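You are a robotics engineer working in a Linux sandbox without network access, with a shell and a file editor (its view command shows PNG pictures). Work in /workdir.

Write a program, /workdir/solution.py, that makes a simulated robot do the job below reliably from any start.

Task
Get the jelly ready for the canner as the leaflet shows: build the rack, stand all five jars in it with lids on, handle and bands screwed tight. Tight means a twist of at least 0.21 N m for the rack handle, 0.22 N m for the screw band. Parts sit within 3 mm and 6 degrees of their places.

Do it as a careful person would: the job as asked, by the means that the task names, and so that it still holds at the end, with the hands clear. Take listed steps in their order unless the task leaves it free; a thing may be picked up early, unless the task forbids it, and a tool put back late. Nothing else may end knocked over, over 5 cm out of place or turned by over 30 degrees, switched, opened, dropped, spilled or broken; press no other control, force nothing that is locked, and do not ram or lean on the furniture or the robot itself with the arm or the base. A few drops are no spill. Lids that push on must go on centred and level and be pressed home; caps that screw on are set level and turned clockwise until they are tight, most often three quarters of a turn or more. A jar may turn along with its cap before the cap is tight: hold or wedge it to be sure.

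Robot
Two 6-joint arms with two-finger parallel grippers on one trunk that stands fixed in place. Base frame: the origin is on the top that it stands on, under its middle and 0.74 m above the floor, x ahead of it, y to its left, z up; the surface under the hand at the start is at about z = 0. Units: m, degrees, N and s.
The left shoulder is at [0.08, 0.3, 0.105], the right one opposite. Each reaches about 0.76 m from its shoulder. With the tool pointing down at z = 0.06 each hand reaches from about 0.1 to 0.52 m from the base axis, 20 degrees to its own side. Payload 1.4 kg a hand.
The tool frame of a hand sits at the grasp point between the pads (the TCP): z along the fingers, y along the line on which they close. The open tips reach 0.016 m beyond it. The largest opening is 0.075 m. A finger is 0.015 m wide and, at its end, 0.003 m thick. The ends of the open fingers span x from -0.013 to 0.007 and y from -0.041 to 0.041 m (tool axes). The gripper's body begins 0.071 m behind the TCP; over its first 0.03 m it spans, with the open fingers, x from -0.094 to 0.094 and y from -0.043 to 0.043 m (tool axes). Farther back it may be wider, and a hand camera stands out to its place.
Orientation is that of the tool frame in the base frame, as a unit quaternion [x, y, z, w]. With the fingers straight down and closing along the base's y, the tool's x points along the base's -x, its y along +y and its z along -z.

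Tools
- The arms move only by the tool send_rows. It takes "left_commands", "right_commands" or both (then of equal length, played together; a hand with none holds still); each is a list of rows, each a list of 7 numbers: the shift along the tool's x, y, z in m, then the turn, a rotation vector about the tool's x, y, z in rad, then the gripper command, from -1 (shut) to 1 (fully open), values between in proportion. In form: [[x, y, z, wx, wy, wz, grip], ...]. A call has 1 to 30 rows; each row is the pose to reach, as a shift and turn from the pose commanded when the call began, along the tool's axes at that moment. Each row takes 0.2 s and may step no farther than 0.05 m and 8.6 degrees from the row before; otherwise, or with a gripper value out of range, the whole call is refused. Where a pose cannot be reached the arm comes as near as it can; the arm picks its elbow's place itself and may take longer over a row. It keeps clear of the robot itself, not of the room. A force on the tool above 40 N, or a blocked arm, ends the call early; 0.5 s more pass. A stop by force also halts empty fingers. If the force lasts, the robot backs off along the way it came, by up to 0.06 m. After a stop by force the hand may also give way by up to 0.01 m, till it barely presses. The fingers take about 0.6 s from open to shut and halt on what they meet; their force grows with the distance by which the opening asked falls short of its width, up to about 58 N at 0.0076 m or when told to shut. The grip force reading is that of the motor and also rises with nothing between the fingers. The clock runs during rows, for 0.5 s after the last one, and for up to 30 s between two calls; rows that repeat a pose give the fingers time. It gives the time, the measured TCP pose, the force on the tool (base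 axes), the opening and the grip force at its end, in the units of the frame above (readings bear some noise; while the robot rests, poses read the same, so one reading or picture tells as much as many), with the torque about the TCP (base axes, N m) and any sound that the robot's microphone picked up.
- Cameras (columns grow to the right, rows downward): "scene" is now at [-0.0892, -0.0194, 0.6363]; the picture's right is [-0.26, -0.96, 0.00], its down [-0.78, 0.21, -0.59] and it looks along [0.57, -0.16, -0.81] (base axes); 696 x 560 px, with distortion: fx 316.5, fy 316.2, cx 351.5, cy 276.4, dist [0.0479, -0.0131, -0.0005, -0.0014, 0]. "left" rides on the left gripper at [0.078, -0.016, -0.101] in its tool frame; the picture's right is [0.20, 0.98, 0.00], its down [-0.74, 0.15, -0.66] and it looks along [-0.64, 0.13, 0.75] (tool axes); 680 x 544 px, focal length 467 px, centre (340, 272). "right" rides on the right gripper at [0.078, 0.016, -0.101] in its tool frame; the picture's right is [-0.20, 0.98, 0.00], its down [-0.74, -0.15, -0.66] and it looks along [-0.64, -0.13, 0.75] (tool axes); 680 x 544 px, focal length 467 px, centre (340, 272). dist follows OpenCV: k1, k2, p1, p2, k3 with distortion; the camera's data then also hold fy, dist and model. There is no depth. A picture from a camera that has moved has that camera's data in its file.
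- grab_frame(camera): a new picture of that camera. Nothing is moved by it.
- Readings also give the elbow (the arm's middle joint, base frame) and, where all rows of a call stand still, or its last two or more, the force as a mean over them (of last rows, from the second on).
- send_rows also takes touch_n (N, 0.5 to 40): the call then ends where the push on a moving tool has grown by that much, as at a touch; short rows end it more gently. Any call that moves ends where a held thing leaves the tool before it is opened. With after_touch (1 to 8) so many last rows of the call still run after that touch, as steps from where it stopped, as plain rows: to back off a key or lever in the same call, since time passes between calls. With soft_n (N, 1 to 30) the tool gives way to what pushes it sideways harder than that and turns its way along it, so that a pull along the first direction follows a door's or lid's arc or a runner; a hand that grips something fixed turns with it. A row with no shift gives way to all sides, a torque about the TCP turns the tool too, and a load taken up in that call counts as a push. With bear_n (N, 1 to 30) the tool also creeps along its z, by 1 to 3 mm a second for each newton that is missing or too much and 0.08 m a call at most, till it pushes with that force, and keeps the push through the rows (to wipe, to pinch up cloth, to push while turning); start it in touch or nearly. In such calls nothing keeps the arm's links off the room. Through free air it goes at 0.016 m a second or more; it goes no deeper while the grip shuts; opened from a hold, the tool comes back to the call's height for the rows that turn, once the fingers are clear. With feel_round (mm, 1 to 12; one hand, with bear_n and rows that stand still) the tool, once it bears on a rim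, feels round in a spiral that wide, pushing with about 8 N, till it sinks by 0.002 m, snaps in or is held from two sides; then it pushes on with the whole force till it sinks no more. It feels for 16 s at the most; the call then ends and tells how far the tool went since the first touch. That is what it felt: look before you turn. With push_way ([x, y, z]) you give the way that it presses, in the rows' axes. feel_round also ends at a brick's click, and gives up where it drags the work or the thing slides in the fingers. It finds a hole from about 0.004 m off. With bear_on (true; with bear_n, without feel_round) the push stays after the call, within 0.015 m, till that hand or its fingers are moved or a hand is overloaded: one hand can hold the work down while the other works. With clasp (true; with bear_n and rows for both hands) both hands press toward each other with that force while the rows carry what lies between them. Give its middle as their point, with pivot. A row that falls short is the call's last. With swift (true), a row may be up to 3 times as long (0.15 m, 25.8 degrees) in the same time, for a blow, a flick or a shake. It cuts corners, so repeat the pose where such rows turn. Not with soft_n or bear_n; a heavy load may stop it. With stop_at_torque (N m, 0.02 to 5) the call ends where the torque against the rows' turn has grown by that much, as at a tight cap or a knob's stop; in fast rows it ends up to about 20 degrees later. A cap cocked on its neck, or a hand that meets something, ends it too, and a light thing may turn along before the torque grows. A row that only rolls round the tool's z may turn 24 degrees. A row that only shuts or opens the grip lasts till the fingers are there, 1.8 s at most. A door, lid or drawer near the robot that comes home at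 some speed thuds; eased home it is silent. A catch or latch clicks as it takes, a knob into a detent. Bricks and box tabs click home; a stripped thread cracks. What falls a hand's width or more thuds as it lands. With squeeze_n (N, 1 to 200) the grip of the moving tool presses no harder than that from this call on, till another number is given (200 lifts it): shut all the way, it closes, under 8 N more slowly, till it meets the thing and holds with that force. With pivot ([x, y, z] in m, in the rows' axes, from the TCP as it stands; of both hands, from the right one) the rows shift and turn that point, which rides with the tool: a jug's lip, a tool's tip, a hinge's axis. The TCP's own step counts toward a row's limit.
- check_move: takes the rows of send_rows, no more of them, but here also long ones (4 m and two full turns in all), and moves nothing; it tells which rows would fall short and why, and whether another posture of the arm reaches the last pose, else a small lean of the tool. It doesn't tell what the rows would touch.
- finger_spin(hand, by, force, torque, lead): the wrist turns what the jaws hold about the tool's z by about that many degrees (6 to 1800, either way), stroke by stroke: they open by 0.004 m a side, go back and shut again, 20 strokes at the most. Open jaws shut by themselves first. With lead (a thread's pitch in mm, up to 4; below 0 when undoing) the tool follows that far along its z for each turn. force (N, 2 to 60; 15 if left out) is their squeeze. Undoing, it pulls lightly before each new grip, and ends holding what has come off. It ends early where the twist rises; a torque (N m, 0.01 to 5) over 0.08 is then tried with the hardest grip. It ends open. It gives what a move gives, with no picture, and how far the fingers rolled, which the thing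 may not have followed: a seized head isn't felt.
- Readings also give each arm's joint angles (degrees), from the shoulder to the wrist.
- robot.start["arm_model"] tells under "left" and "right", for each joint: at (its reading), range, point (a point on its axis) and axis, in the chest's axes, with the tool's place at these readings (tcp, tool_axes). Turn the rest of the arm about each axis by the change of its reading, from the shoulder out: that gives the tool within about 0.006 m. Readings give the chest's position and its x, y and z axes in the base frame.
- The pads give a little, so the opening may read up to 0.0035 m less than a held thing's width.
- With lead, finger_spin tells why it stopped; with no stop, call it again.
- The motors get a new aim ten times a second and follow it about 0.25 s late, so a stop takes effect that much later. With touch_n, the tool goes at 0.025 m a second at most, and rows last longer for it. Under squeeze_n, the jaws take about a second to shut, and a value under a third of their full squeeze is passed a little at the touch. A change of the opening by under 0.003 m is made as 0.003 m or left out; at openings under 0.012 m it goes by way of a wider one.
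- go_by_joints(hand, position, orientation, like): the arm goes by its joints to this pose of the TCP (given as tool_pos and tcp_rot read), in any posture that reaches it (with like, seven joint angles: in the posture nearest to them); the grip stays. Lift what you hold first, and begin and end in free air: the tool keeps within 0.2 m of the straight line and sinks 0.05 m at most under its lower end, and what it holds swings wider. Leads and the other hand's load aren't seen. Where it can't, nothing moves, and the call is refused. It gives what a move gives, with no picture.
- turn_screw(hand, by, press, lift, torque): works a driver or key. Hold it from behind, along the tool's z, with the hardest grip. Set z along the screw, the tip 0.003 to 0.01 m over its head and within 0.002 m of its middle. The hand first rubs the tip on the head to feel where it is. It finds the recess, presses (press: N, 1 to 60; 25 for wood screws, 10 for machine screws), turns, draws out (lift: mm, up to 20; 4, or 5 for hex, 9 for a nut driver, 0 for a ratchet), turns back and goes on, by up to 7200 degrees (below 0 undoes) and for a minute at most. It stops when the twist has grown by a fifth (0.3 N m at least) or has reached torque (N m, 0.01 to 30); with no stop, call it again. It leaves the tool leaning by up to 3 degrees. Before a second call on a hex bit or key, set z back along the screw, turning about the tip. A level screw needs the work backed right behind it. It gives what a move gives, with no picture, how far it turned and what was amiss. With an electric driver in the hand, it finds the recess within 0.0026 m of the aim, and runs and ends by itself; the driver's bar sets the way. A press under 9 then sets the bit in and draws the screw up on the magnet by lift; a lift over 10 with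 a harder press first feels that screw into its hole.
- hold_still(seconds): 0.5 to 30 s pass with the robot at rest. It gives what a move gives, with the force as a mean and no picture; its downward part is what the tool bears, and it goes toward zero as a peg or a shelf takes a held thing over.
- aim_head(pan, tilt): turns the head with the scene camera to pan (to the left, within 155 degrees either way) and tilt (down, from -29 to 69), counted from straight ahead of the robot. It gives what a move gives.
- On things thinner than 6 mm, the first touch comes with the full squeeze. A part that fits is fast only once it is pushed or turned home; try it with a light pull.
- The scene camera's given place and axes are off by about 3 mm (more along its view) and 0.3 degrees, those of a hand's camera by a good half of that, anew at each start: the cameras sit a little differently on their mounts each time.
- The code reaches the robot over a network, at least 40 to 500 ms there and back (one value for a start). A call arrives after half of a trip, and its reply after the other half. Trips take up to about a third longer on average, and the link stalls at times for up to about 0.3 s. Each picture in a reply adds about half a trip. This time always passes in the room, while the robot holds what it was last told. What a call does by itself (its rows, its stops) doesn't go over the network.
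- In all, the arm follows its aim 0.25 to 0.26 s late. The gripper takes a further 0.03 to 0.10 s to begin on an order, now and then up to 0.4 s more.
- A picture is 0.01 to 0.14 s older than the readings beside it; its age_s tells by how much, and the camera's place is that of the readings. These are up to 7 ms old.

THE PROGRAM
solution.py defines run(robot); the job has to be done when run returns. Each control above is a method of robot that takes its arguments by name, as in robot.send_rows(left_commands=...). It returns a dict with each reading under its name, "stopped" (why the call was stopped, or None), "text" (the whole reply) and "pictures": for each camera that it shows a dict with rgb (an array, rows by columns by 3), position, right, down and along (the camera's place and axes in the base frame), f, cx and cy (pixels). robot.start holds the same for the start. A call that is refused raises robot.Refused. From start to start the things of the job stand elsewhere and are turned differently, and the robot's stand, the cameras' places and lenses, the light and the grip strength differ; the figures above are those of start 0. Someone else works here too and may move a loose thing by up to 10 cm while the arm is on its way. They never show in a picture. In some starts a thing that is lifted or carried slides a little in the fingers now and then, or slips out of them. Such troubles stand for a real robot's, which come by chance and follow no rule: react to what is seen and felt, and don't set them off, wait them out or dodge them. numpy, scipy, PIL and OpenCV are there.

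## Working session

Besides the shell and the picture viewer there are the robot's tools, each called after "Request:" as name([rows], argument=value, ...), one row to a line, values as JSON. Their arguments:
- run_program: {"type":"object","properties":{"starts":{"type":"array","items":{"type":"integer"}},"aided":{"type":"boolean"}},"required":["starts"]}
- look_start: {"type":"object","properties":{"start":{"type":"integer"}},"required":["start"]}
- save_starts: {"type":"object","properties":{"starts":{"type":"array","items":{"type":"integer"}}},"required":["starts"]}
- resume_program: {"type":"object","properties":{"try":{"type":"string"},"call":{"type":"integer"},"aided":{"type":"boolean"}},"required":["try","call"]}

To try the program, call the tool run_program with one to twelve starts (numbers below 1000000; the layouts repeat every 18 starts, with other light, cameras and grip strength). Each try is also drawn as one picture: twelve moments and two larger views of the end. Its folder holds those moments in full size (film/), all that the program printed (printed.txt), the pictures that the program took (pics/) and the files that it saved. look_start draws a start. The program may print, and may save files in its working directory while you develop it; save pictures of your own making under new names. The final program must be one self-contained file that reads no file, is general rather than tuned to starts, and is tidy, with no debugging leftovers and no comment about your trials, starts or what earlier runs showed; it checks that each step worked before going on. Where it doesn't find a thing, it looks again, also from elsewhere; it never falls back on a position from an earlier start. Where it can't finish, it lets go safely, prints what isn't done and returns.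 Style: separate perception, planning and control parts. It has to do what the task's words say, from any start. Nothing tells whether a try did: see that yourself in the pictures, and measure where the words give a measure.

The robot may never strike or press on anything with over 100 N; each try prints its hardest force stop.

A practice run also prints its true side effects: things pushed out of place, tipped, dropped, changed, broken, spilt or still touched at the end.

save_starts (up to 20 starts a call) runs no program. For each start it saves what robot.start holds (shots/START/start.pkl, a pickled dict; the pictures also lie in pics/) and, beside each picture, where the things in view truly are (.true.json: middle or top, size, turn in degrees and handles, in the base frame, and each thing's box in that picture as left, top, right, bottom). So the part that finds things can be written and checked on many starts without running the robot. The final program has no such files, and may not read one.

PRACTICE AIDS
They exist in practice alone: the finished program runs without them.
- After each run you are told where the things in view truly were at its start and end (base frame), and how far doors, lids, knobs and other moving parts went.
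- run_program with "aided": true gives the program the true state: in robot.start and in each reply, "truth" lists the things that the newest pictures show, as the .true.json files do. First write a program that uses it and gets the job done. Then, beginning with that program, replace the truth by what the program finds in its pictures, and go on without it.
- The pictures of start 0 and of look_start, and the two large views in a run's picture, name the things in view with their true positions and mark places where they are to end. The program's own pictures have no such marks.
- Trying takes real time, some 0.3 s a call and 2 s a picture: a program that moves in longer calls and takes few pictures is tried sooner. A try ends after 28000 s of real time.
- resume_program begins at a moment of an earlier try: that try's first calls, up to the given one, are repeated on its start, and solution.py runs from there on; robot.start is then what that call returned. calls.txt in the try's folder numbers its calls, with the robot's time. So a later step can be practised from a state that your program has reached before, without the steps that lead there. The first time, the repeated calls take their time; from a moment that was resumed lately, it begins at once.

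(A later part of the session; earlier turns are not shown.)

```bash
cd /workdir; ls dev dev/src; wc -l dev/src/*; cat dev/src/25_world.py
```

```text
dev:
a2.py
a3.py
a4.py
ana.py
build.sh
cal1.py
cal2.py
cal3.py
cal4.py
cal5.py
cal6.py
cal7.py
cal8.py
common.py
crop.py
dry.py
e1.py
e2.py
e3.py
e4.py
e5.py
e6.py
exp_base.py
fing.py
fitkin.py
geo.py
inject.py
kin.py
lib.py
lint.py
mkresume.py
mock.py
mont.py
n.sh
nr.py
scenes.py
spy.py
src
src_037
src_039
src_040
src_041
src_044
src_045
src_046
src_047
src_048
src_049
st.py
sv1.py
sv2.py
t1.py
t10.py
t10_.py
t11.py
t11_.py
t12.py
t12_.py
t13.py
t13_.py
t14.py
t14_.py
t15.py
t15_.py
t16.py
t16_.py
t2.py
t2_.py
t3.py
t3_.py
t4.py
t4_.py
t5.py
t5_.py
t6.py
t6_.py
t7.py
t7_.py
t8.py
t8_.py
t9.py
t9_.py
tb.py
tc.py
watch.py
x1.py
x2.py

dev/src:
00_head.py
10_kin.py
20_view.py
21_fit.py
22_hand.py
23_parts.py
24_survey.py
25_world.py
26_close.py
27_fallen.py
30_room.py
31_plan.py
40_arm.py
41_hand.py
50_job.py
    29 dev/src/00_head.py
   159 dev/src/10_kin.py
   215 dev/src/20_view.py
   261 dev/src/21_fit.py
    40 dev/src/22_hand.py
   162 dev/src/23_parts.py
    93 dev/src/24_survey.py
   281 dev/src/25_world.py
   224 dev/src/26_close.py
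   114 dev/src/27_fallen.py
   223 dev/src/30_room.py
   331 dev/src/31_plan.py
   266 dev/src/40_arm.py
   389 dev/src/41_hand.py
   428 dev/src/50_job.py
  3215 total
# ---------------------------------------------------------------------------
# Perception: what is known of the table
# ---------------------------------------------------------------------------

class World:
    """The furniture, the rack with what has been put into it, and the loose parts."""

    def __init__(self):
        self.mats, self.leaflet, self.rack = [], None, None
        self.cloth, self.pucks, self.loose = [], [], []
        self.ghosts, self.pardoned = [], []    # parts not found where they seemed to be; those given a second chance
        self.placed = {}    # the poses, in the rack's frame, of parts by their kind and place
        self.sealed, self.tight, self.handle_turn, self.refusals = set(), set(), 0.0, Counter()
        self.upset, self.unsought = set(), set()    # the kinds of which one may have fallen; those not looked for since

    def seat(self, kind, place):
        """Where a part belongs, in the rack's frame. Lids and bands belong on their jar, wherever that stands."""
        if kind in (LID, BAND):
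            spot = self.placed[JAR, place][:3, 3]
        else:
            spot = apply(self.placed[DIVIDER, 0], RINGS[place]) if kind.count > 1 else np.zeros(3)
        return pose(place=spot * (1, 1, 0) + kind.seat * UP)

    def open_places(self, kind):
        """The places that lack a part of this kind and are ready for it."""
        if kind is SEALED_JAR:
            ready = self.sealed
        elif kind is JAR:
            ready = set(range(5)) - self.sealed if (HANDLE, 0) in self.tight else ()
        else:
            ready = [0] if kind is SPACER else self.places(KINDS[KINDS.index(kind) - 1])
        return [place for place in ready if (kind, place) not in self.placed]

    def places(self, kind):
        return [place for placed, place in self.placed if placed is kind]

    def not_tight(self, kind):
        screwed = self.places(kind) if kind in (HANDLE, BAND, SEALED_JAR) else ()
        return [place for place in screwed if (kind, place) not in self.tight]

    def wanted(self, kind):
        """How many parts of a kind have yet to go into the rack."""
        total = len(self.sealed) if kind is SEALED_JAR else kind.count - len(self.sealed) * (kind.count > 1)
        return total - len(self.places(kind))

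    def lying_about(self, kind):
        return [part for part in self.loose if part.kind is kind]

    def missing(self, kind):
        return self.wanted(kind) > len(self.lying_about(kind))

    def undone(self):
        kinds = (*KINDS, SEALED_JAR)
        return ([f'{self.wanted(kind)} {kind.name}(s) not in the rack' for kind in kinds if self.wanted(kind)]
                + [f'a {kind.name} not screwed tight' for kind in kinds for _ in self.not_tight(kind)])

    def in_rack(self, point):
        return distance(point, self.rack[:3, 3]) < PLATE_RADIUS

    def place_under(self, part):
        """The place of the jar on which a loose lid or band lies, or None."""
        tops = {place: (self.rack @ self.seat(LID, place))[:3, 3] for place in self.places(JAR)}
        return next((place for place, top in tops.items() if np.linalg.norm(part.middle - top) < 0.015), None)

    def rests(self, kind):
        return [*kind.rests, *kind.falls] if kind in self.upset else kind.rests

    def take(self, part):
        if part in self.loose:
            self.loose.remove(part)
            on_puck = part.kind is LID and abs(part.frame[2, 3] - PUCK_TOP - 0.002) < 0.004
            if on_puck and all(distance(part.middle, puck) > 0.03 for puck in self.pucks):
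                self.pucks.append(part.frame[:3, 3])

    def put(self, kind, place):
        self.placed[kind, place] = self.seat(kind, place)
        if kind is HANDLE:
            self.handle_turn = 0.0

    def unseat(self, kind, place):
        """Counts a part in the rack as a loose one again."""
        frame = self.rack @ self.placed.pop((kind, place))
        self.loose.append(Part(kind, frame, sure=True, doubtful=kind in (JAR, SEALED_JAR)))
        self.upset.add(kind)

    def refuse(self, kind, place):
        """Notes that a part couldn't be put in. If a lid or band keeps failing, what is under it is put in afresh."""
        self.refusals[kind, place] += 1
        if kind in (LID, BAND) and self.refusals[kind, place] % 2 == 0:
            self.unseat(JAR if kind is LID else LID, place)

    def seal(self, place, band):
        """Counts a jar, its lid and its band, which has this pose, as one thing from now on."""
        for kind in (JAR, LID, BAND):
            self.placed.pop((kind, place), None)
        self.sealed.add(place)
        self.placed[SEALED_JAR, place] = levelled(inverse(self.rack) @ band, JAR.seat)

    def lose(self, part):
        """Notes that a part is not where it seemed to be."""
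        if part in self.loose:
            self.loose.remove(part)
            self.ghosts.append(part)
            self.upset.add(part.kind)
            self.unsought.add(part.kind)

    def pardon(self, kind):
        """Gives the ghosts of a kind a second chance. Those in the rack don't show from afar, so they count at once."""
        before = [part for part in self.pardoned if part.kind is kind]
        for ghost in [ghost for ghost in self.ghosts if ghost.kind is kind and not ghost.near(before, 0.015)]:
            self.ghosts.remove(ghost)
            self.pardoned.append(ghost)
            if self.in_rack(ghost.middle) and kind in UNSEEN_IN_RACK and not ghost.doubtful:
                self.loose.append(ghost)

    def drop(self, part):
        """Notes that a part has left the fingers. Over an open place it has most likely fallen into that."""
        kind = part.kind
        self.upset.add(kind)
        self.unsought.add(kind)
        seats = [Part(kind, self.rack @ self.seat(kind, place), sure=True) for place in self.open_places(kind)]
        if kind in UNSEEN_IN_RACK and (seats := [seat for seat in seats if seat.near([part], 0.03)]):
            self.loose += seats
        elif kind.paint:
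            self.suspect(kind, part.middle)

    def accept(self, part):
        """Notes a part that has been found. A jar may turn out to stand in an open place as it should."""
        frame = inverse(self.rack) @ part.frame
        for place in self.open_places(part.kind) if part.kind in (JAR, SEALED_JAR) else ():
            if frame[2, 2] > np.cos(0.06) and np.linalg.norm(gap(self.seat(part.kind, place), frame)[:3]) < 0.007:
                return self.put(part.kind, place)
        self.loose.append(part)

    def suspect(self, kind, point):
        """Notes that a part may lie somewhere near a point, perhaps on top of something."""
        self.loose.append(Part(kind, pose(place=point * (1, 1, 0) + 0.02 * UP), sure=True, doubtful=True))

    def doubt(self, kind):
        """Gives up the loose parts of a kind, so that others are looked for."""
        for part in self.lying_about(kind):
            self.lose(part)

    def racked(self, skip=None):
        """The parts in the rack, but for those in the place to be skipped."""
        return [Part(kind, self.rack @ frame) for (kind, place), frame in self.placed.items()
                if kind.count == 1 or place != skip]

    def inside_mat(self, point):
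        """How far a point lies inside the edge of a mat; below 0 outside them."""
        return max(np.min(MAT_CORNERS[2, :2] - np.abs(apply(inverse(mat), point)[:2])) for mat in self.mats)

    def ground(self, point, radius=0.0):
        """The height of what a thing of this radius stands on."""
        return MAT_TOP * (self.inside_mat(point) > -radius)

    def grounds(self, point):
        """The heights that the ground may have at a point that is only roughly known, the likelier first."""
        return list(dict.fromkeys(self.ground(point, radius) for radius in (0, 0.012, -0.012)))

    def beside_mats(self):
        """The strips outside the mats, as columns. They hold a basket with a cloth in it, or a low tray."""
        strips = []
        for mat, sign in zip(sorted(self.mats, key=lambda mat: mat[1, 3]), (-1, 1)):
            corners = mat[:3, 3] * (1, 1, 0) + STRIP_CORNERS * (1, sign, 0)
            basket = any(abs(outline[:, 1].mean() - corners[:, 1].mean()) < 0.15 for outline in self.cloth)
            strips.append((corners, 0.023, 0.085) if basket else (corners, 0, 0.043))
        return strips

    def columns(self, *without, skip=None):
        """All that an arm has to keep clear of, each as a ground outline, a radius round it and a height."""
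        columns = [(np.zeros(3), 0.06, 0.05), (np.zeros(3), 0.035, 0.7), (self.rack[:3, 3], PLATE_RADIUS, PLATE_TOP),
                   (self.rack[:3, 3], 0.004, STUD_TOP), *self.beside_mats()]
        for base in BASES.values():
            columns += [(base, 0.052, 0.14), (base + MAT_CORNERS * (0.25, 0.75, 0), 0, 0.008)]
        for part in np.linspace(0, 1, 24):
            edge = apply(self.leaflet, LEAFLET_CORNERS[1:3] + 1.5 * part * (LEAFLET_CORNERS[0] - LEAFLET_CORNERS[1]))
            columns.append((edge, 0.005, edge[0, 2] + 0.01))
        columns += [(apply(mat, MAT_CORNERS), 0, MAT_TOP) for mat in self.mats]
        columns += [(outline, 0, 0.105) for outline in self.cloth] + [(puck, 0.012, PUCK_TOP) for puck in self.pucks]
        parts = [part for part in self.loose + self.racked(skip) if not {part, part.kind} & set(without)]
        return columns + [column for part in parts for column in part.columns()]

    def find_furniture(self, view):
        """Finds the mats, the leaflet and the rack plate. Returns whether all are known."""
        overview = Overview(view)
        if len(mats := overview.find_mats()) == 2:
            self.mats = mats
            cloth = (overview.plan('cloth', 0.08) > 0.7).view(np.uint8)
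            cloth = cv2.morphologyEx(cloth, cv2.MORPH_OPEN, np.ones((7, 7)))
            outlines = cv2.findContours(cloth * self.zone(0.34), cv2.RETR_EXTERNAL, cv2.CHAIN_APPROX_SIMPLE)[0]
            self.cloth = [Overview.GRID[tuple(cv2.convexHull(outline)[:, 0].T[::-1])] for outline in outlines]
        self.leaflet = next(iter(overview.find_leaflet()), self.leaflet)
        self.rack = next(iter(overview.find_plate()), self.rack)
        return len(self.mats) == 2 and self.leaflet is not None and self.rack is not None

    def follow_shifts(self, view):
        """Notes the new places of the rack and the mats if a picture shows that they have been shifted."""
        overview = Overview(view)
        for plate in overview.find_plate():
            if 0.015 < distance(plate[:3, 3], self.rack[:3, 3]) < 0.13:
                self.rack = pose(self.rack[:3, :3], plate[:3, 3] * (1, 1, 0))
        for mat in overview.find_mats():
            self.mats = [mat if 0.012 < distance(mat[:3, 3], known[:3, 3]) < 0.08 else known for known in self.mats]

    def zone(self, beyond):
        """The cells of an overview that lie at most so far to the side of the mats' middles."""
        sides = [mat[1, 3] for mat in self.mats]
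        x, y = Overview.GRID[..., 0], Overview.GRID[..., 1]
        return (y > min(sides) - beyond) & (y < max(sides) + beyond) & (x < self.mats[0][0, 3] + 0.33)

    def open_zone(self):
        """The cells of an overview where a loose part may lie."""
        zone = self.zone(0.24).view(np.uint8)
        behind_leaflet = apply(self.leaflet, np.vstack([LEAFLET_CORNERS[1:3], LEAFLET_CORNERS[[3, 0]] * (2, 1.3, 0)]))
        strips = [corners + MAT_CORNERS * (0.2, 0, 0) + (0.03, 0, 0) for corners, _, _ in self.beside_mats()]
        for corners in [behind_leaflet] + strips:
            cells = (corners - Overview.GRID[0, 0])[:, 1::-1] / Overview.CELL
            cv2.fillConvexPoly(zone, cells.round().astype(np.int32), 0)
        return zone

    def hide_leaflet(self, view):
        view.hide(apply(self.leaflet, LEAFLET_CORNERS + np.outer((0.04, 0.008, -0.008, -0.04), (0, 1, 0))), 1)

    def update(self, view):
        """Checks the loose parts against a picture and adds missing ones."""
        overview, zone = Overview(view), self.open_zone()
        for part in self.racked():
            view.hide(hull_points(part.kind, part.frame), 2)
        for kind in (SEALED_JAR, JAR, BAND, HANDLE, DIVIDER, LID, SPACER):
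            if kind is DIVIDER:
                view.hide(apply(self.rack, ring(20)[0] * PLATE_RADIUS + PLATE_TOP * UP), 1)
                self.hide_leaflet(view)
            if self.wanted(kind):
                self.update_kind(overview, zone, kind, self.wanted(kind))
            for part in self.lying_about(kind):
                view.hide(hull_points(kind, part.frame), 2)

    def update_kind(self, overview, zone, kind, wanted):
        view = overview.view
        spots = [(Part(kind, shifted(frame, self.ground(frame[:3, 3]) * UP)), colour)
                 for frame, colour in overview.candidates(kind, self.rests(kind), zone, wanted + 4)
                 if colour > kind.least[0]]
        known = self.lying_about(kind)
        kept = [part for part in known if part.sure or part.near([spot for spot, _ in spots], 0.02)
                or view.shows(view.project(hull_points(kind, part.frame))).mean() < 0.8]
        found = [(self.merit(view, spot) * colour, spot) for spot, colour in spots if len(kept) < wanted]
        for merit, spot in sorted(found, key=first, reverse=True):
            if merit and len(kept) < wanted and not spot.near(kept, 0.03):
                kept.append(spot)
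        unseen = [part for part in known if part not in kept][:wanted - len(kept)]
        self.loose = [part for part in self.loose if part.kind is not kind] + kept + unseen

    def merit(self, view, part):
        """Rates a part that shows by its colours. One that fits badly counts as doubtful if it can be examined."""
        misled = sum(part.near([ghost], 0.015) for ghost in self.ghosts if ghost.kind is part.kind)
        examinable = part.kind.paint is not None and part.kind in self.upset
        if misled > examinable:
            return 0
        fit = self.refine(view, part)
        part.doubtful = examinable and bool(misled or not fit or not part.upright or self.in_rack(part.middle))
        return max(fit, 0.1 * examinable)

    def refine(self, view, part):
        """Fits a part that shows by its colours to the picture's edges. Returns how well it fits, or 0."""
        kind, spread = part.kind, (0.008, 0.008, 0.003, 0.06, 0.06, 0.1)
        guesses = attitudes(view, self, part) if kind is SPACER or kind in self.upset else [part.frame]
        if kind is HANDLE and not part.upright:
            guesses = list(handle_poses(view, self, part))
        fits = [fit_outline(view, kind.shape, [guess], spread, 0.012) for guess in guesses]
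        if kind is SEALED_JAR:
            fits = [(frame, fit * (0.4 + kind.paint.share([view], frame))) for frame, fit in fits]
        part.frame, fit = max([(fits[0][0], fits[0][1] + 0.11)] + fits, key=second)
        if part.upright and kind is not HANDLE:
            height = kind.rests[0][2, 3] + self.ground(part.middle, 0.8 * min(kind.hull[0][0], 0.03))
            foot = view.on_level(view.project(part.frame[:3, 3]), height)
            part.frame = pose(rot(UP * bearing(part.frame[:3, 0])), foot)
        fit = min(fit, max(map(second, fits)))
        return fit * (fit > kind.least[1]) * (1 + 0.15 * part.upright)
```

```bash
cd /workdir; cat dev/src/50_job.py
```

```text
# ---------------------------------------------------------------------------
# The job
# ---------------------------------------------------------------------------

ATTEMPTS, MOST_SETBACKS = 6, 40    # for one step in a row, and in all
FREE_RUN, MOST_RUN = np.radians([1100, 2400])    # turning of the handle: till it may get tight, and at most
MOST_WRINGS = 12    # strokes on a band while the other hand holds the jar
RUN_DOWN = np.radians(450)    # what a band takes from the top of its thread to the lid


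class Job:
    def __init__(self, robot):
        self.link, self.world = Link(robot), World()
        self.hands = {side: Hand(self.link, side, self.world) for side in SIDES}
        self.head_home = self.head = tuple(robot.start['head pan, tilt'])
        self.setbacks = 0
        self.shunned = Counter()    # extra costs of the grasps that have failed

    @property
    def planner(self):
        return Planner(self.world, {side: hand.model for side, hand in self.hands.items()}, self.shunned)

    def use(self, side):
        """One hand, with the other out of its way."""
        self.hands[opposite(side)].park()
        return self.hands[side]

    def park_both(self):
        for hand in self.hands.values():
            hand.park()

    # Looking about

    def head_view(self, pan=0, tilt=0):
        aim = self.head_home[0] + pan, min(self.head_home[1] + tilt, 68)
        if aim != self.head:
            self.head = aim
            self.link.call('aim_head', pan=aim[0], tilt=aim[1])
        view = View(self.link.picture('scene'))
        hide_robot(view, self.hands.values())
        return view

    def head_views(self):
        yield from (self.head_view(*aim) for aim in ((0, 0), (30, 8), (-30, 8), (0, -15)))

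    def hand_views(self, side, tools, room):
        """Views from these poses, or from a little higher where something is in the way."""
        hand = self.hands[side]
        hand.opening = FULL_OPENING
        for tool in tools:
            raised = (backed(tool, 0, rise) for rise in (0, 0.02, 0.04))
            if (free := next((tool for tool in raised if hand.mover.crowding(tool, room)[0] < 2), None)) is not None:
                self.use(side).go(free, room)
                yield hand.look()

    def views_of(self, middle):
        """Views of a spot from several sides, by the hand that is better placed for it."""
        tools = {side: list(plate_lookouts(hand.model, middle)) for side, hand in self.hands.items()}
        side = min(SIDES, key=lambda side: distance(BASES[side], middle) - min(len(tools[side]), 5))
        yield from self.hand_views(side, tools[side], Room(self.world.columns()))

    def rack_views(self):
        return self.views_of(self.world.rack[:3, 3])

    def all_views(self):
        """Views of the table, the likeliest to show something new first."""
        heads = self.head_views()
        for chosen, count in ((slice(1), 1), (slice(1, None), 3)):
            self.park_both()
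            yield from itertools.islice(heads, count)
            for side, hand in self.hands.items():
                yield from self.hand_views(side, list(lookouts(hand.model))[chosen], Room(self.world.columns()))
        yield from self.rack_views()

    def examine(self, kinds):
        """Looks at each doubtful part of these kinds from several sides, to see if it is there and how it lies."""
        world = self.world
        for part in [part for part in world.loose if part.doubtful and part.kind in kinds]:
            middle = part.middle * (1, 1, 0)
            views = list(self.views_of(middle))
            if found := len(views) > 1 and find_fallen(views, world, part.kind, middle):
                world.loose.remove(part)
                world.accept(found)
            else:
                world.lose(part)
            self.park_both()

    def search(self, kinds):
        """Looks about till no part of these kinds is missing."""
        world, views = self.world, self.all_views()
        while any(map(world.missing, kinds)) and (view := next(views, None)):
            world.update(view)
            note('survey', world=world)  #dev
            self.examine(kinds)
        for kind in filter(world.missing, kinds):
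            if kind.paint and kind in world.upset:
                world.suspect(kind, world.rack[:3, 3])
                self.examine([kind])
            if not world.lying_about(kind):
                world.pardon(kind)
        world.unsought -= set(kinds)

    def find_rack(self):
        """Looks afresh where the rack stands and how it is turned. Returns the view that showed it."""
        self.park_both()
        self.world.follow_shifts(self.head_view())
        for view in self.rack_views():
            if locate_rack(view, self.world, wide=True) is not None:
                return view
        raise Setback("the rack doesn't show")

    # Getting ready

    def clear_view(self):
        """Lifts the hands and swings the arms aside."""
        for swing in (0, 1):
            for hand in self.hands.values():
                q = solve_joints(hand.side, parked(hand.side)) * (swing, 1, 1, 1, 1, 1)
                hand.drive(hand.q, q, 5 + 9 * swing)

    def find_table(self):
        for view in self.head_views():
            if self.world.find_furniture(view):
                self.world.update(view)
                note('survey', world=self.world)  #dev
                return
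        raise Setback("the rack plate, the mats or the leaflet don't show")

    def calibrate(self):
        """Finds out, by looking at the plate in several postures, where the hands and their cameras truly are."""
        middle, sightings, guesses = self.world.rack[:3, 3], [], {}
        room = Room([(outline, radius + 0.015, height + 0.025) for outline, radius, height in self.world.columns()])
        for side, hand in self.hands.items():
            views, count = [], len(sightings)
            for view in self.hand_views(side, plate_lookouts(hand.model, middle), room):
                views.append(view)
                if sighting := sight_plate(view, middle):
                    read = solve_joints(side, view.told @ inverse(camera_mount(side)))
                    sightings.append(dict(side=side, read=read, ways=hand.ways.copy(), plate=sighting[0]))
            hand.go(parked(side), room)
            if len(sightings) < count + 4 or (mount := find_mount(side, views)) is None:
                self.find_table()
                raise Setback(f"the {side} hand's camera doesn't show the plate and the fingers well enough")
            guesses[side] = ArmModel(side, mount, hand.model.home)
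            hand.wood = np.median([view.wood for view in views], 0)
        models, plate, errors = calibrate(sightings, guesses, middle)
        note('calibrated', errors=errors * 1e3, moved=(plate[:2, 3] - middle[:2]) * 1e3, truth=('plate', plate))  #dev
        if errors.max() > 0.004:
            self.find_table()
            raise Setback('the sightings of the plate disagree')
        for side, hand in self.hands.items():
            hand.model = models[side]
        self.world.rack = plate @ RACK_ON_PLATE

    # The steps of the leaflet

    def install(self, kind):
        """Gets one more part of a kind into the rack, by way of resting spots if need be."""
        world = self.world
        for _ in range(5):
            if kind not in world.unsought:
                world.update(self.head_view())
            self.examine([kind])
            if kind in world.unsought or not world.lying_about(kind):
                self.search([kind])
            if not world.open_places(kind):
                return
            if (hop := self.planner.next_hop(kind, world.open_places(kind))) is None:
                if kind is LID and any(map(self.rescue, world.lying_about(LID))):
                    continue
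                world.doubt(kind)
                raise Setback(f'no {kind.name} is within reach')
            note('HOP', kind.name, hop=hop)  #dev
            hand, hop.part.frame, place = self.use(hop.side), hop.frame, hop.spot.place
            with self.trying(kind, hop.side, hop.lean):
                hand.take(hop.part, hop.grip, hop.tool)
                under = world.place_under(hop.part) if kind is BAND else None
                if under in world.open_places(BAND) and hand.jar_follows(under):
                    return hand.leave_in(under)
                hand.lift()
                if place is None:
                    hand.set_down(hop.spot)
                else:
                    hand.put_in(place, self.planner.seat_room(kind, place))
                    return self.check_seat(hand.look(), kind, place)
        raise Setback(f'the {kind.name} gets no nearer to its place')

    @contextmanager
    def trying(self, *grasp_key):
        """Makes a grasp less likely to be chosen again if what is done with it fails."""
        try:
            yield
        except Setback:
            self.shunned[grasp_key] += 0.6
            raise

    def check_seat(self, view, kind, place):
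        """Makes sure that a part sits well in the rack. One that doesn't counts as loose again."""
        world = self.world
        stood = world.placed[kind, place]
        if not sits_well(kind, off := measure_seated(view, world, kind, place)):
            note('second look', kind.name, off=off)  #dev
            world.placed[kind, place] = stood
            self.find_rack()
            offs = (measure_seated(view, world, kind, place) for view in self.rack_views())
            off = next((off for off in offs if off is not None), off)
        note('SEATED', kind.name, place=place, off=off, truth=(kind, world.rack @ world.seat(kind, place)), truth2=(JAR if kind in (LID, BAND) else 'plate', world.rack @ world.seat(kind, place)))  #dev
        if not sits_well(kind, off):
            world.unseat(kind, place)
            raise Setback(f"the {kind.name} doesn't sit well")

    @contextmanager
    def turning(self, kind, place):
        """Brings a hand to a part in the rack that is to be turned.

        Gives the hand, the part, the tool's pose in its frame and the angle of a stroke."""
        part = Part(kind, self.world.rack @ self.world.placed[kind, place])
        if (turning := self.planner.turning(kind, place, part.frame)) is None:
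            raise Setback(f'no room to turn the {kind.name}')
        side, lean, tool, angle = turning
        note('TURNING', side, deg=np.degrees(angle), q=np.degrees(solve_joints(side, tool)))  #dev
        hand = self.use(side)
        hand.opening = kind.grips[0].width + TURNING_PLAY
        hold = inverse(part.frame) @ tool
        with self.trying(kind, place, side, lean):
            for back in (0.025, 0.01):
                hand.go(backed(part.frame @ hold, back))
                if not hand.sight(part, place):
                    hand.retreat()
                    self.check_seat(hand.look(), kind, place)
                    raise Setback(f"the {kind.name} doesn't show in its place")
            yield hand, part, hold, angle

    def tighten_handle(self, place):
        """Screws the handle down, feeling for the twist, and bearing on the plate so that it doesn't turn along."""
        with self.turning(HANDLE, place) as (hand, part, hold, angle):
            for _ in range(int(MOST_RUN / angle)):
                self.world.handle_turn += angle
                near_end = self.world.handle_turn > FREE_RUN
                halts = np.linspace(0, angle, int(angle / 0.18) + 2 if near_end else 3)[1:]
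                if hand.stroke(part, hold, halts, 14 if near_end else 6):
                    break
                hand.sight(part, place)
            else:
                raise Setback("the handle doesn't get tight")
        note('HANDLE TIGHT', total=np.degrees(self.world.handle_turn))  #dev
        self.world.tight.add((HANDLE, place))
        hand.retreat(0.025)
        measure_seated(self.find_rack(), self.world, DIVIDER, place)

    def run_down(self, place):
        """Screws a band down as far as it goes before the jar turns along, and makes sure that it has caught."""
        with self.turning(BAND, place) as (hand, part, hold, angle):
            count, high = int(np.ceil(RUN_DOWN / angle)), part.frame[2, 3]
            for _ in range(count):
                hand.stroke(part, hold, [RUN_DOWN / count], 8)
                hand.sight(part, place)
        note('RUN DOWN', high=1e3 * high, now=1e3 * part.frame[2, 3], truth=(BAND, part.frame))  #dev
        if part.frame[2, 3] > min(high - 0.002, BAND.seat):
            hand.seize(part, BAND.grips[0], part.frame @ hold)
            del self.world.placed[BAND, place]
            if not hand.jar_follows(place):
                raise Setback("the band hasn't caught its thread")
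        self.world.seal(place, part.frame)
        if hand.cargo:
            hand.let_go()

    def tighten_band(self, place):
        """Lifts a jar by its band, tightens that while the other hand holds the glass, and stands the jar back."""
        world = self.world
        jar = Part(SEALED_JAR, world.rack @ world.placed[SEALED_JAR, place])
        room = self.planner.seat_room(SEALED_JAR, place)
        for side, lean, tool in self.planner.lifts(place)[:5]:
            if meeting := self.planner.meeting(side, inverse(tool) @ jar.frame, room):
                break
        else:
            raise Setback('the hands find no place to meet')
        note('LIFT', side, lean=lean, q=np.degrees(solve_joints(side, tool)), meet=meeting[0] @ inverse(tool) @ jar.frame)  #dev
        twister, holder = self.use(side), self.hands[opposite(side)]
        with self.trying(SEALED_JAR, side, lean):
            twister.take(jar, SEALED_JAR.grips[0], tool, (0.03,))
            del world.placed[SEALED_JAR, place]
            twister.lift()
            twister.go(meeting[0])
            self.join(holder, twister, GLASS_GRIP, meeting[1])
            jar, hold = Part(SEALED_JAR, twister.carried), inverse(twister.cargo.frame)
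            for _ in range(MOST_WRINGS):
                tight = twister.wring(holder)
                twister.grip_afresh(holder, jar, hold)
                if tight:
                    break
            else:
                raise Setback("the band doesn't get tight")
            world.tight.add((SEALED_JAR, place))
            self.withdraw(holder)
            twister.put_in(place, room)
        self.check_seat(twister.look(), SEALED_JAR, place)

    def join(self, hand, carrier, grip, hold):
        """Grips what the other hand carries, with this pose in its frame. Returns the part in tool axes."""
        carrier.see_cargo()
        part, hand.opening = Part(carrier.cargo.kind, carrier.carried), grip.opening
        hand.go(backed(part.frame @ hold, APPROACH), self.room_beside(carrier))
        part.frame = locate_carried(hand.look(), carrier, part)
        hand.move(backed(part.frame @ hold, APPROACH / 2))
        part.frame = locate_carried(hand.look(), carrier, part)
        return Part(part.kind, hand.close_on(part, grip, part.frame @ hold, grip.squeeze))

    def room_beside(self, hand):
        return Room(self.world.columns(), hand.mover.body(hand.tool, hand.q))

    def withdraw(self, hand):
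        """Takes an empty hand away from whatever it is at, and parks it."""
        if travel(hand.tool, parked(hand.side)) > 0.08:
            if hand.opening < hand.width - 0.003:
                hand.press(0)
                hand.open(min(hand.width + 0.02, FULL_OPENING))
            hand.retreat(APPROACH)
            hand.go(parked(hand.side), self.room_beside(self.hands[opposite(hand.side)]))

    # Setbacks

    def rescue(self, lid):
        """Turns a fallen lid the right way up, or draws it to where it can be gripped. Returns whether it has."""
        if lid.frame[2, 2] < 0 and (pick := self.planner.best_pick(lid)):
            self.turn_over(lid, *pick)
        elif lid.middle[2] < 0.03 and (drag := self.planner.drag(lid)):
            note('DRAG', drag[0], tool=drag[1], shift=1e3 * drag[2], truth=(LID, lid.frame))  #dev
            self.use(drag[0]).drag(lid, *drag[1:])
            self.park_both()
        else:
            return False
        return True

    def turn_over(self, lid, side, grip, tool):
        """Takes a lid up by its underside and passes it to the other hand, which sets it down."""
        giver, taker = self.use(side), self.hands[opposite(side)]
        note('TURN OVER', side, at=lid.frame, truth=(LID, lid.frame))  #dev
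        giver.take(lid, grip, tool)
        giver.lift()
        if (passing := self.planner.passing(side, giver.cargo)) is None:
            raise Setback('the hands find no place to meet')
        giver.go(passing[0])
        taker.cargo, taker.grip = self.join(taker, giver, PASSING_GRIP, passing[1]), PASSING_GRIP
        giver.let_go()
        self.recover()

    def recover(self):
        """Sets down what a hand still holds and gets both arms out of the way."""
        for hand in self.hands.values():
            if hand.cargo and hand.opening:
                hand.shut(hand.grip.squeeze)
            if hand.cargo and not hand.holds(hand.grip):
                self.world.drop(Part(hand.cargo.kind, hand.carried))
                hand.cargo, hand.load = None, 0.0
        for hand in sorted(self.hands.values(), key=lambda hand: hand.cargo is not None):
            if hand.cargo:
                with suppress(Setback):
                    hand.lift()
                if (spot := self.planner.nearest_rest(hand.side, hand.cargo, hand.grip)) is None:
                    raise Setback(f'no room to set the {hand.cargo.kind.name} down')
                hand.set_down(spot)
            self.withdraw(hand)

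    def clear_up(self):
        """Recovers, if need be by putting a cargo down where it is. Returns whether the hands are clear."""
        if any(self.attempt(self.recover) for _ in range(3)):
            return True
        for hand in self.hands.values():
            if hand.cargo:
                self.attempt(hand.abandon)
        return self.persist(self.recover)

    def attempt(self, step, *arguments):
        """Tries a step. Returns whether it has worked."""
        try:
            step(*arguments)
        except Setback as setback:
            self.setbacks += 1
            print(f'Setback: {setback}.')
            note('SETBACK', str(setback), trace=True)  #dev
            return False
        return True

    def persist(self, step):
        return any(self.attempt(step) for _ in range(ATTEMPTS))

    def steps_left(self):
        """The steps that can be taken now, in the leaflet's order."""
        screwing = {HANDLE: self.tighten_handle, BAND: self.run_down, SEALED_JAR: self.tighten_band}
        for kind in (SEALED_JAR, *KINDS):
            yield from ((screwing[kind], place) for place in self.world.not_tight(kind))
            if self.world.open_places(kind):
                yield self.install, kind

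    def take_steps(self):
        """Takes step after step, leaving out those that keep failing. Returns whether the robot can go on."""
        failures = Counter()
        while step := next((step for step in self.steps_left() if failures[step] < ATTEMPTS), None):
            if self.attempt(*step):
                del failures[step]
                continue
            failures[step] += 1
            if self.setbacks > MOST_SETBACKS or not self.clear_up():
                return False
            self.attempt(self.find_rack)
        return True

    def work(self):
        self.clear_view()
        if self.persist(self.find_table) and self.persist(self.calibrate):
            self.attempt(self.search, KINDS)
            if self.take_steps():
                self.take_steps()

    def finish(self):
        """Lets go, clears the hands and says what is left undone."""
        if self.world.rack is not None:
            self.clear_up()
        undone = self.world.undone()
        print('Not done: ' + '; '.join(undone) + '.' if undone else 'The rack is built and all five jars are sealed.')


def run(robot):
    job = Job(robot)
    watch(job)  #dev
    job.attempt(job.work)
    job.finish()
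```

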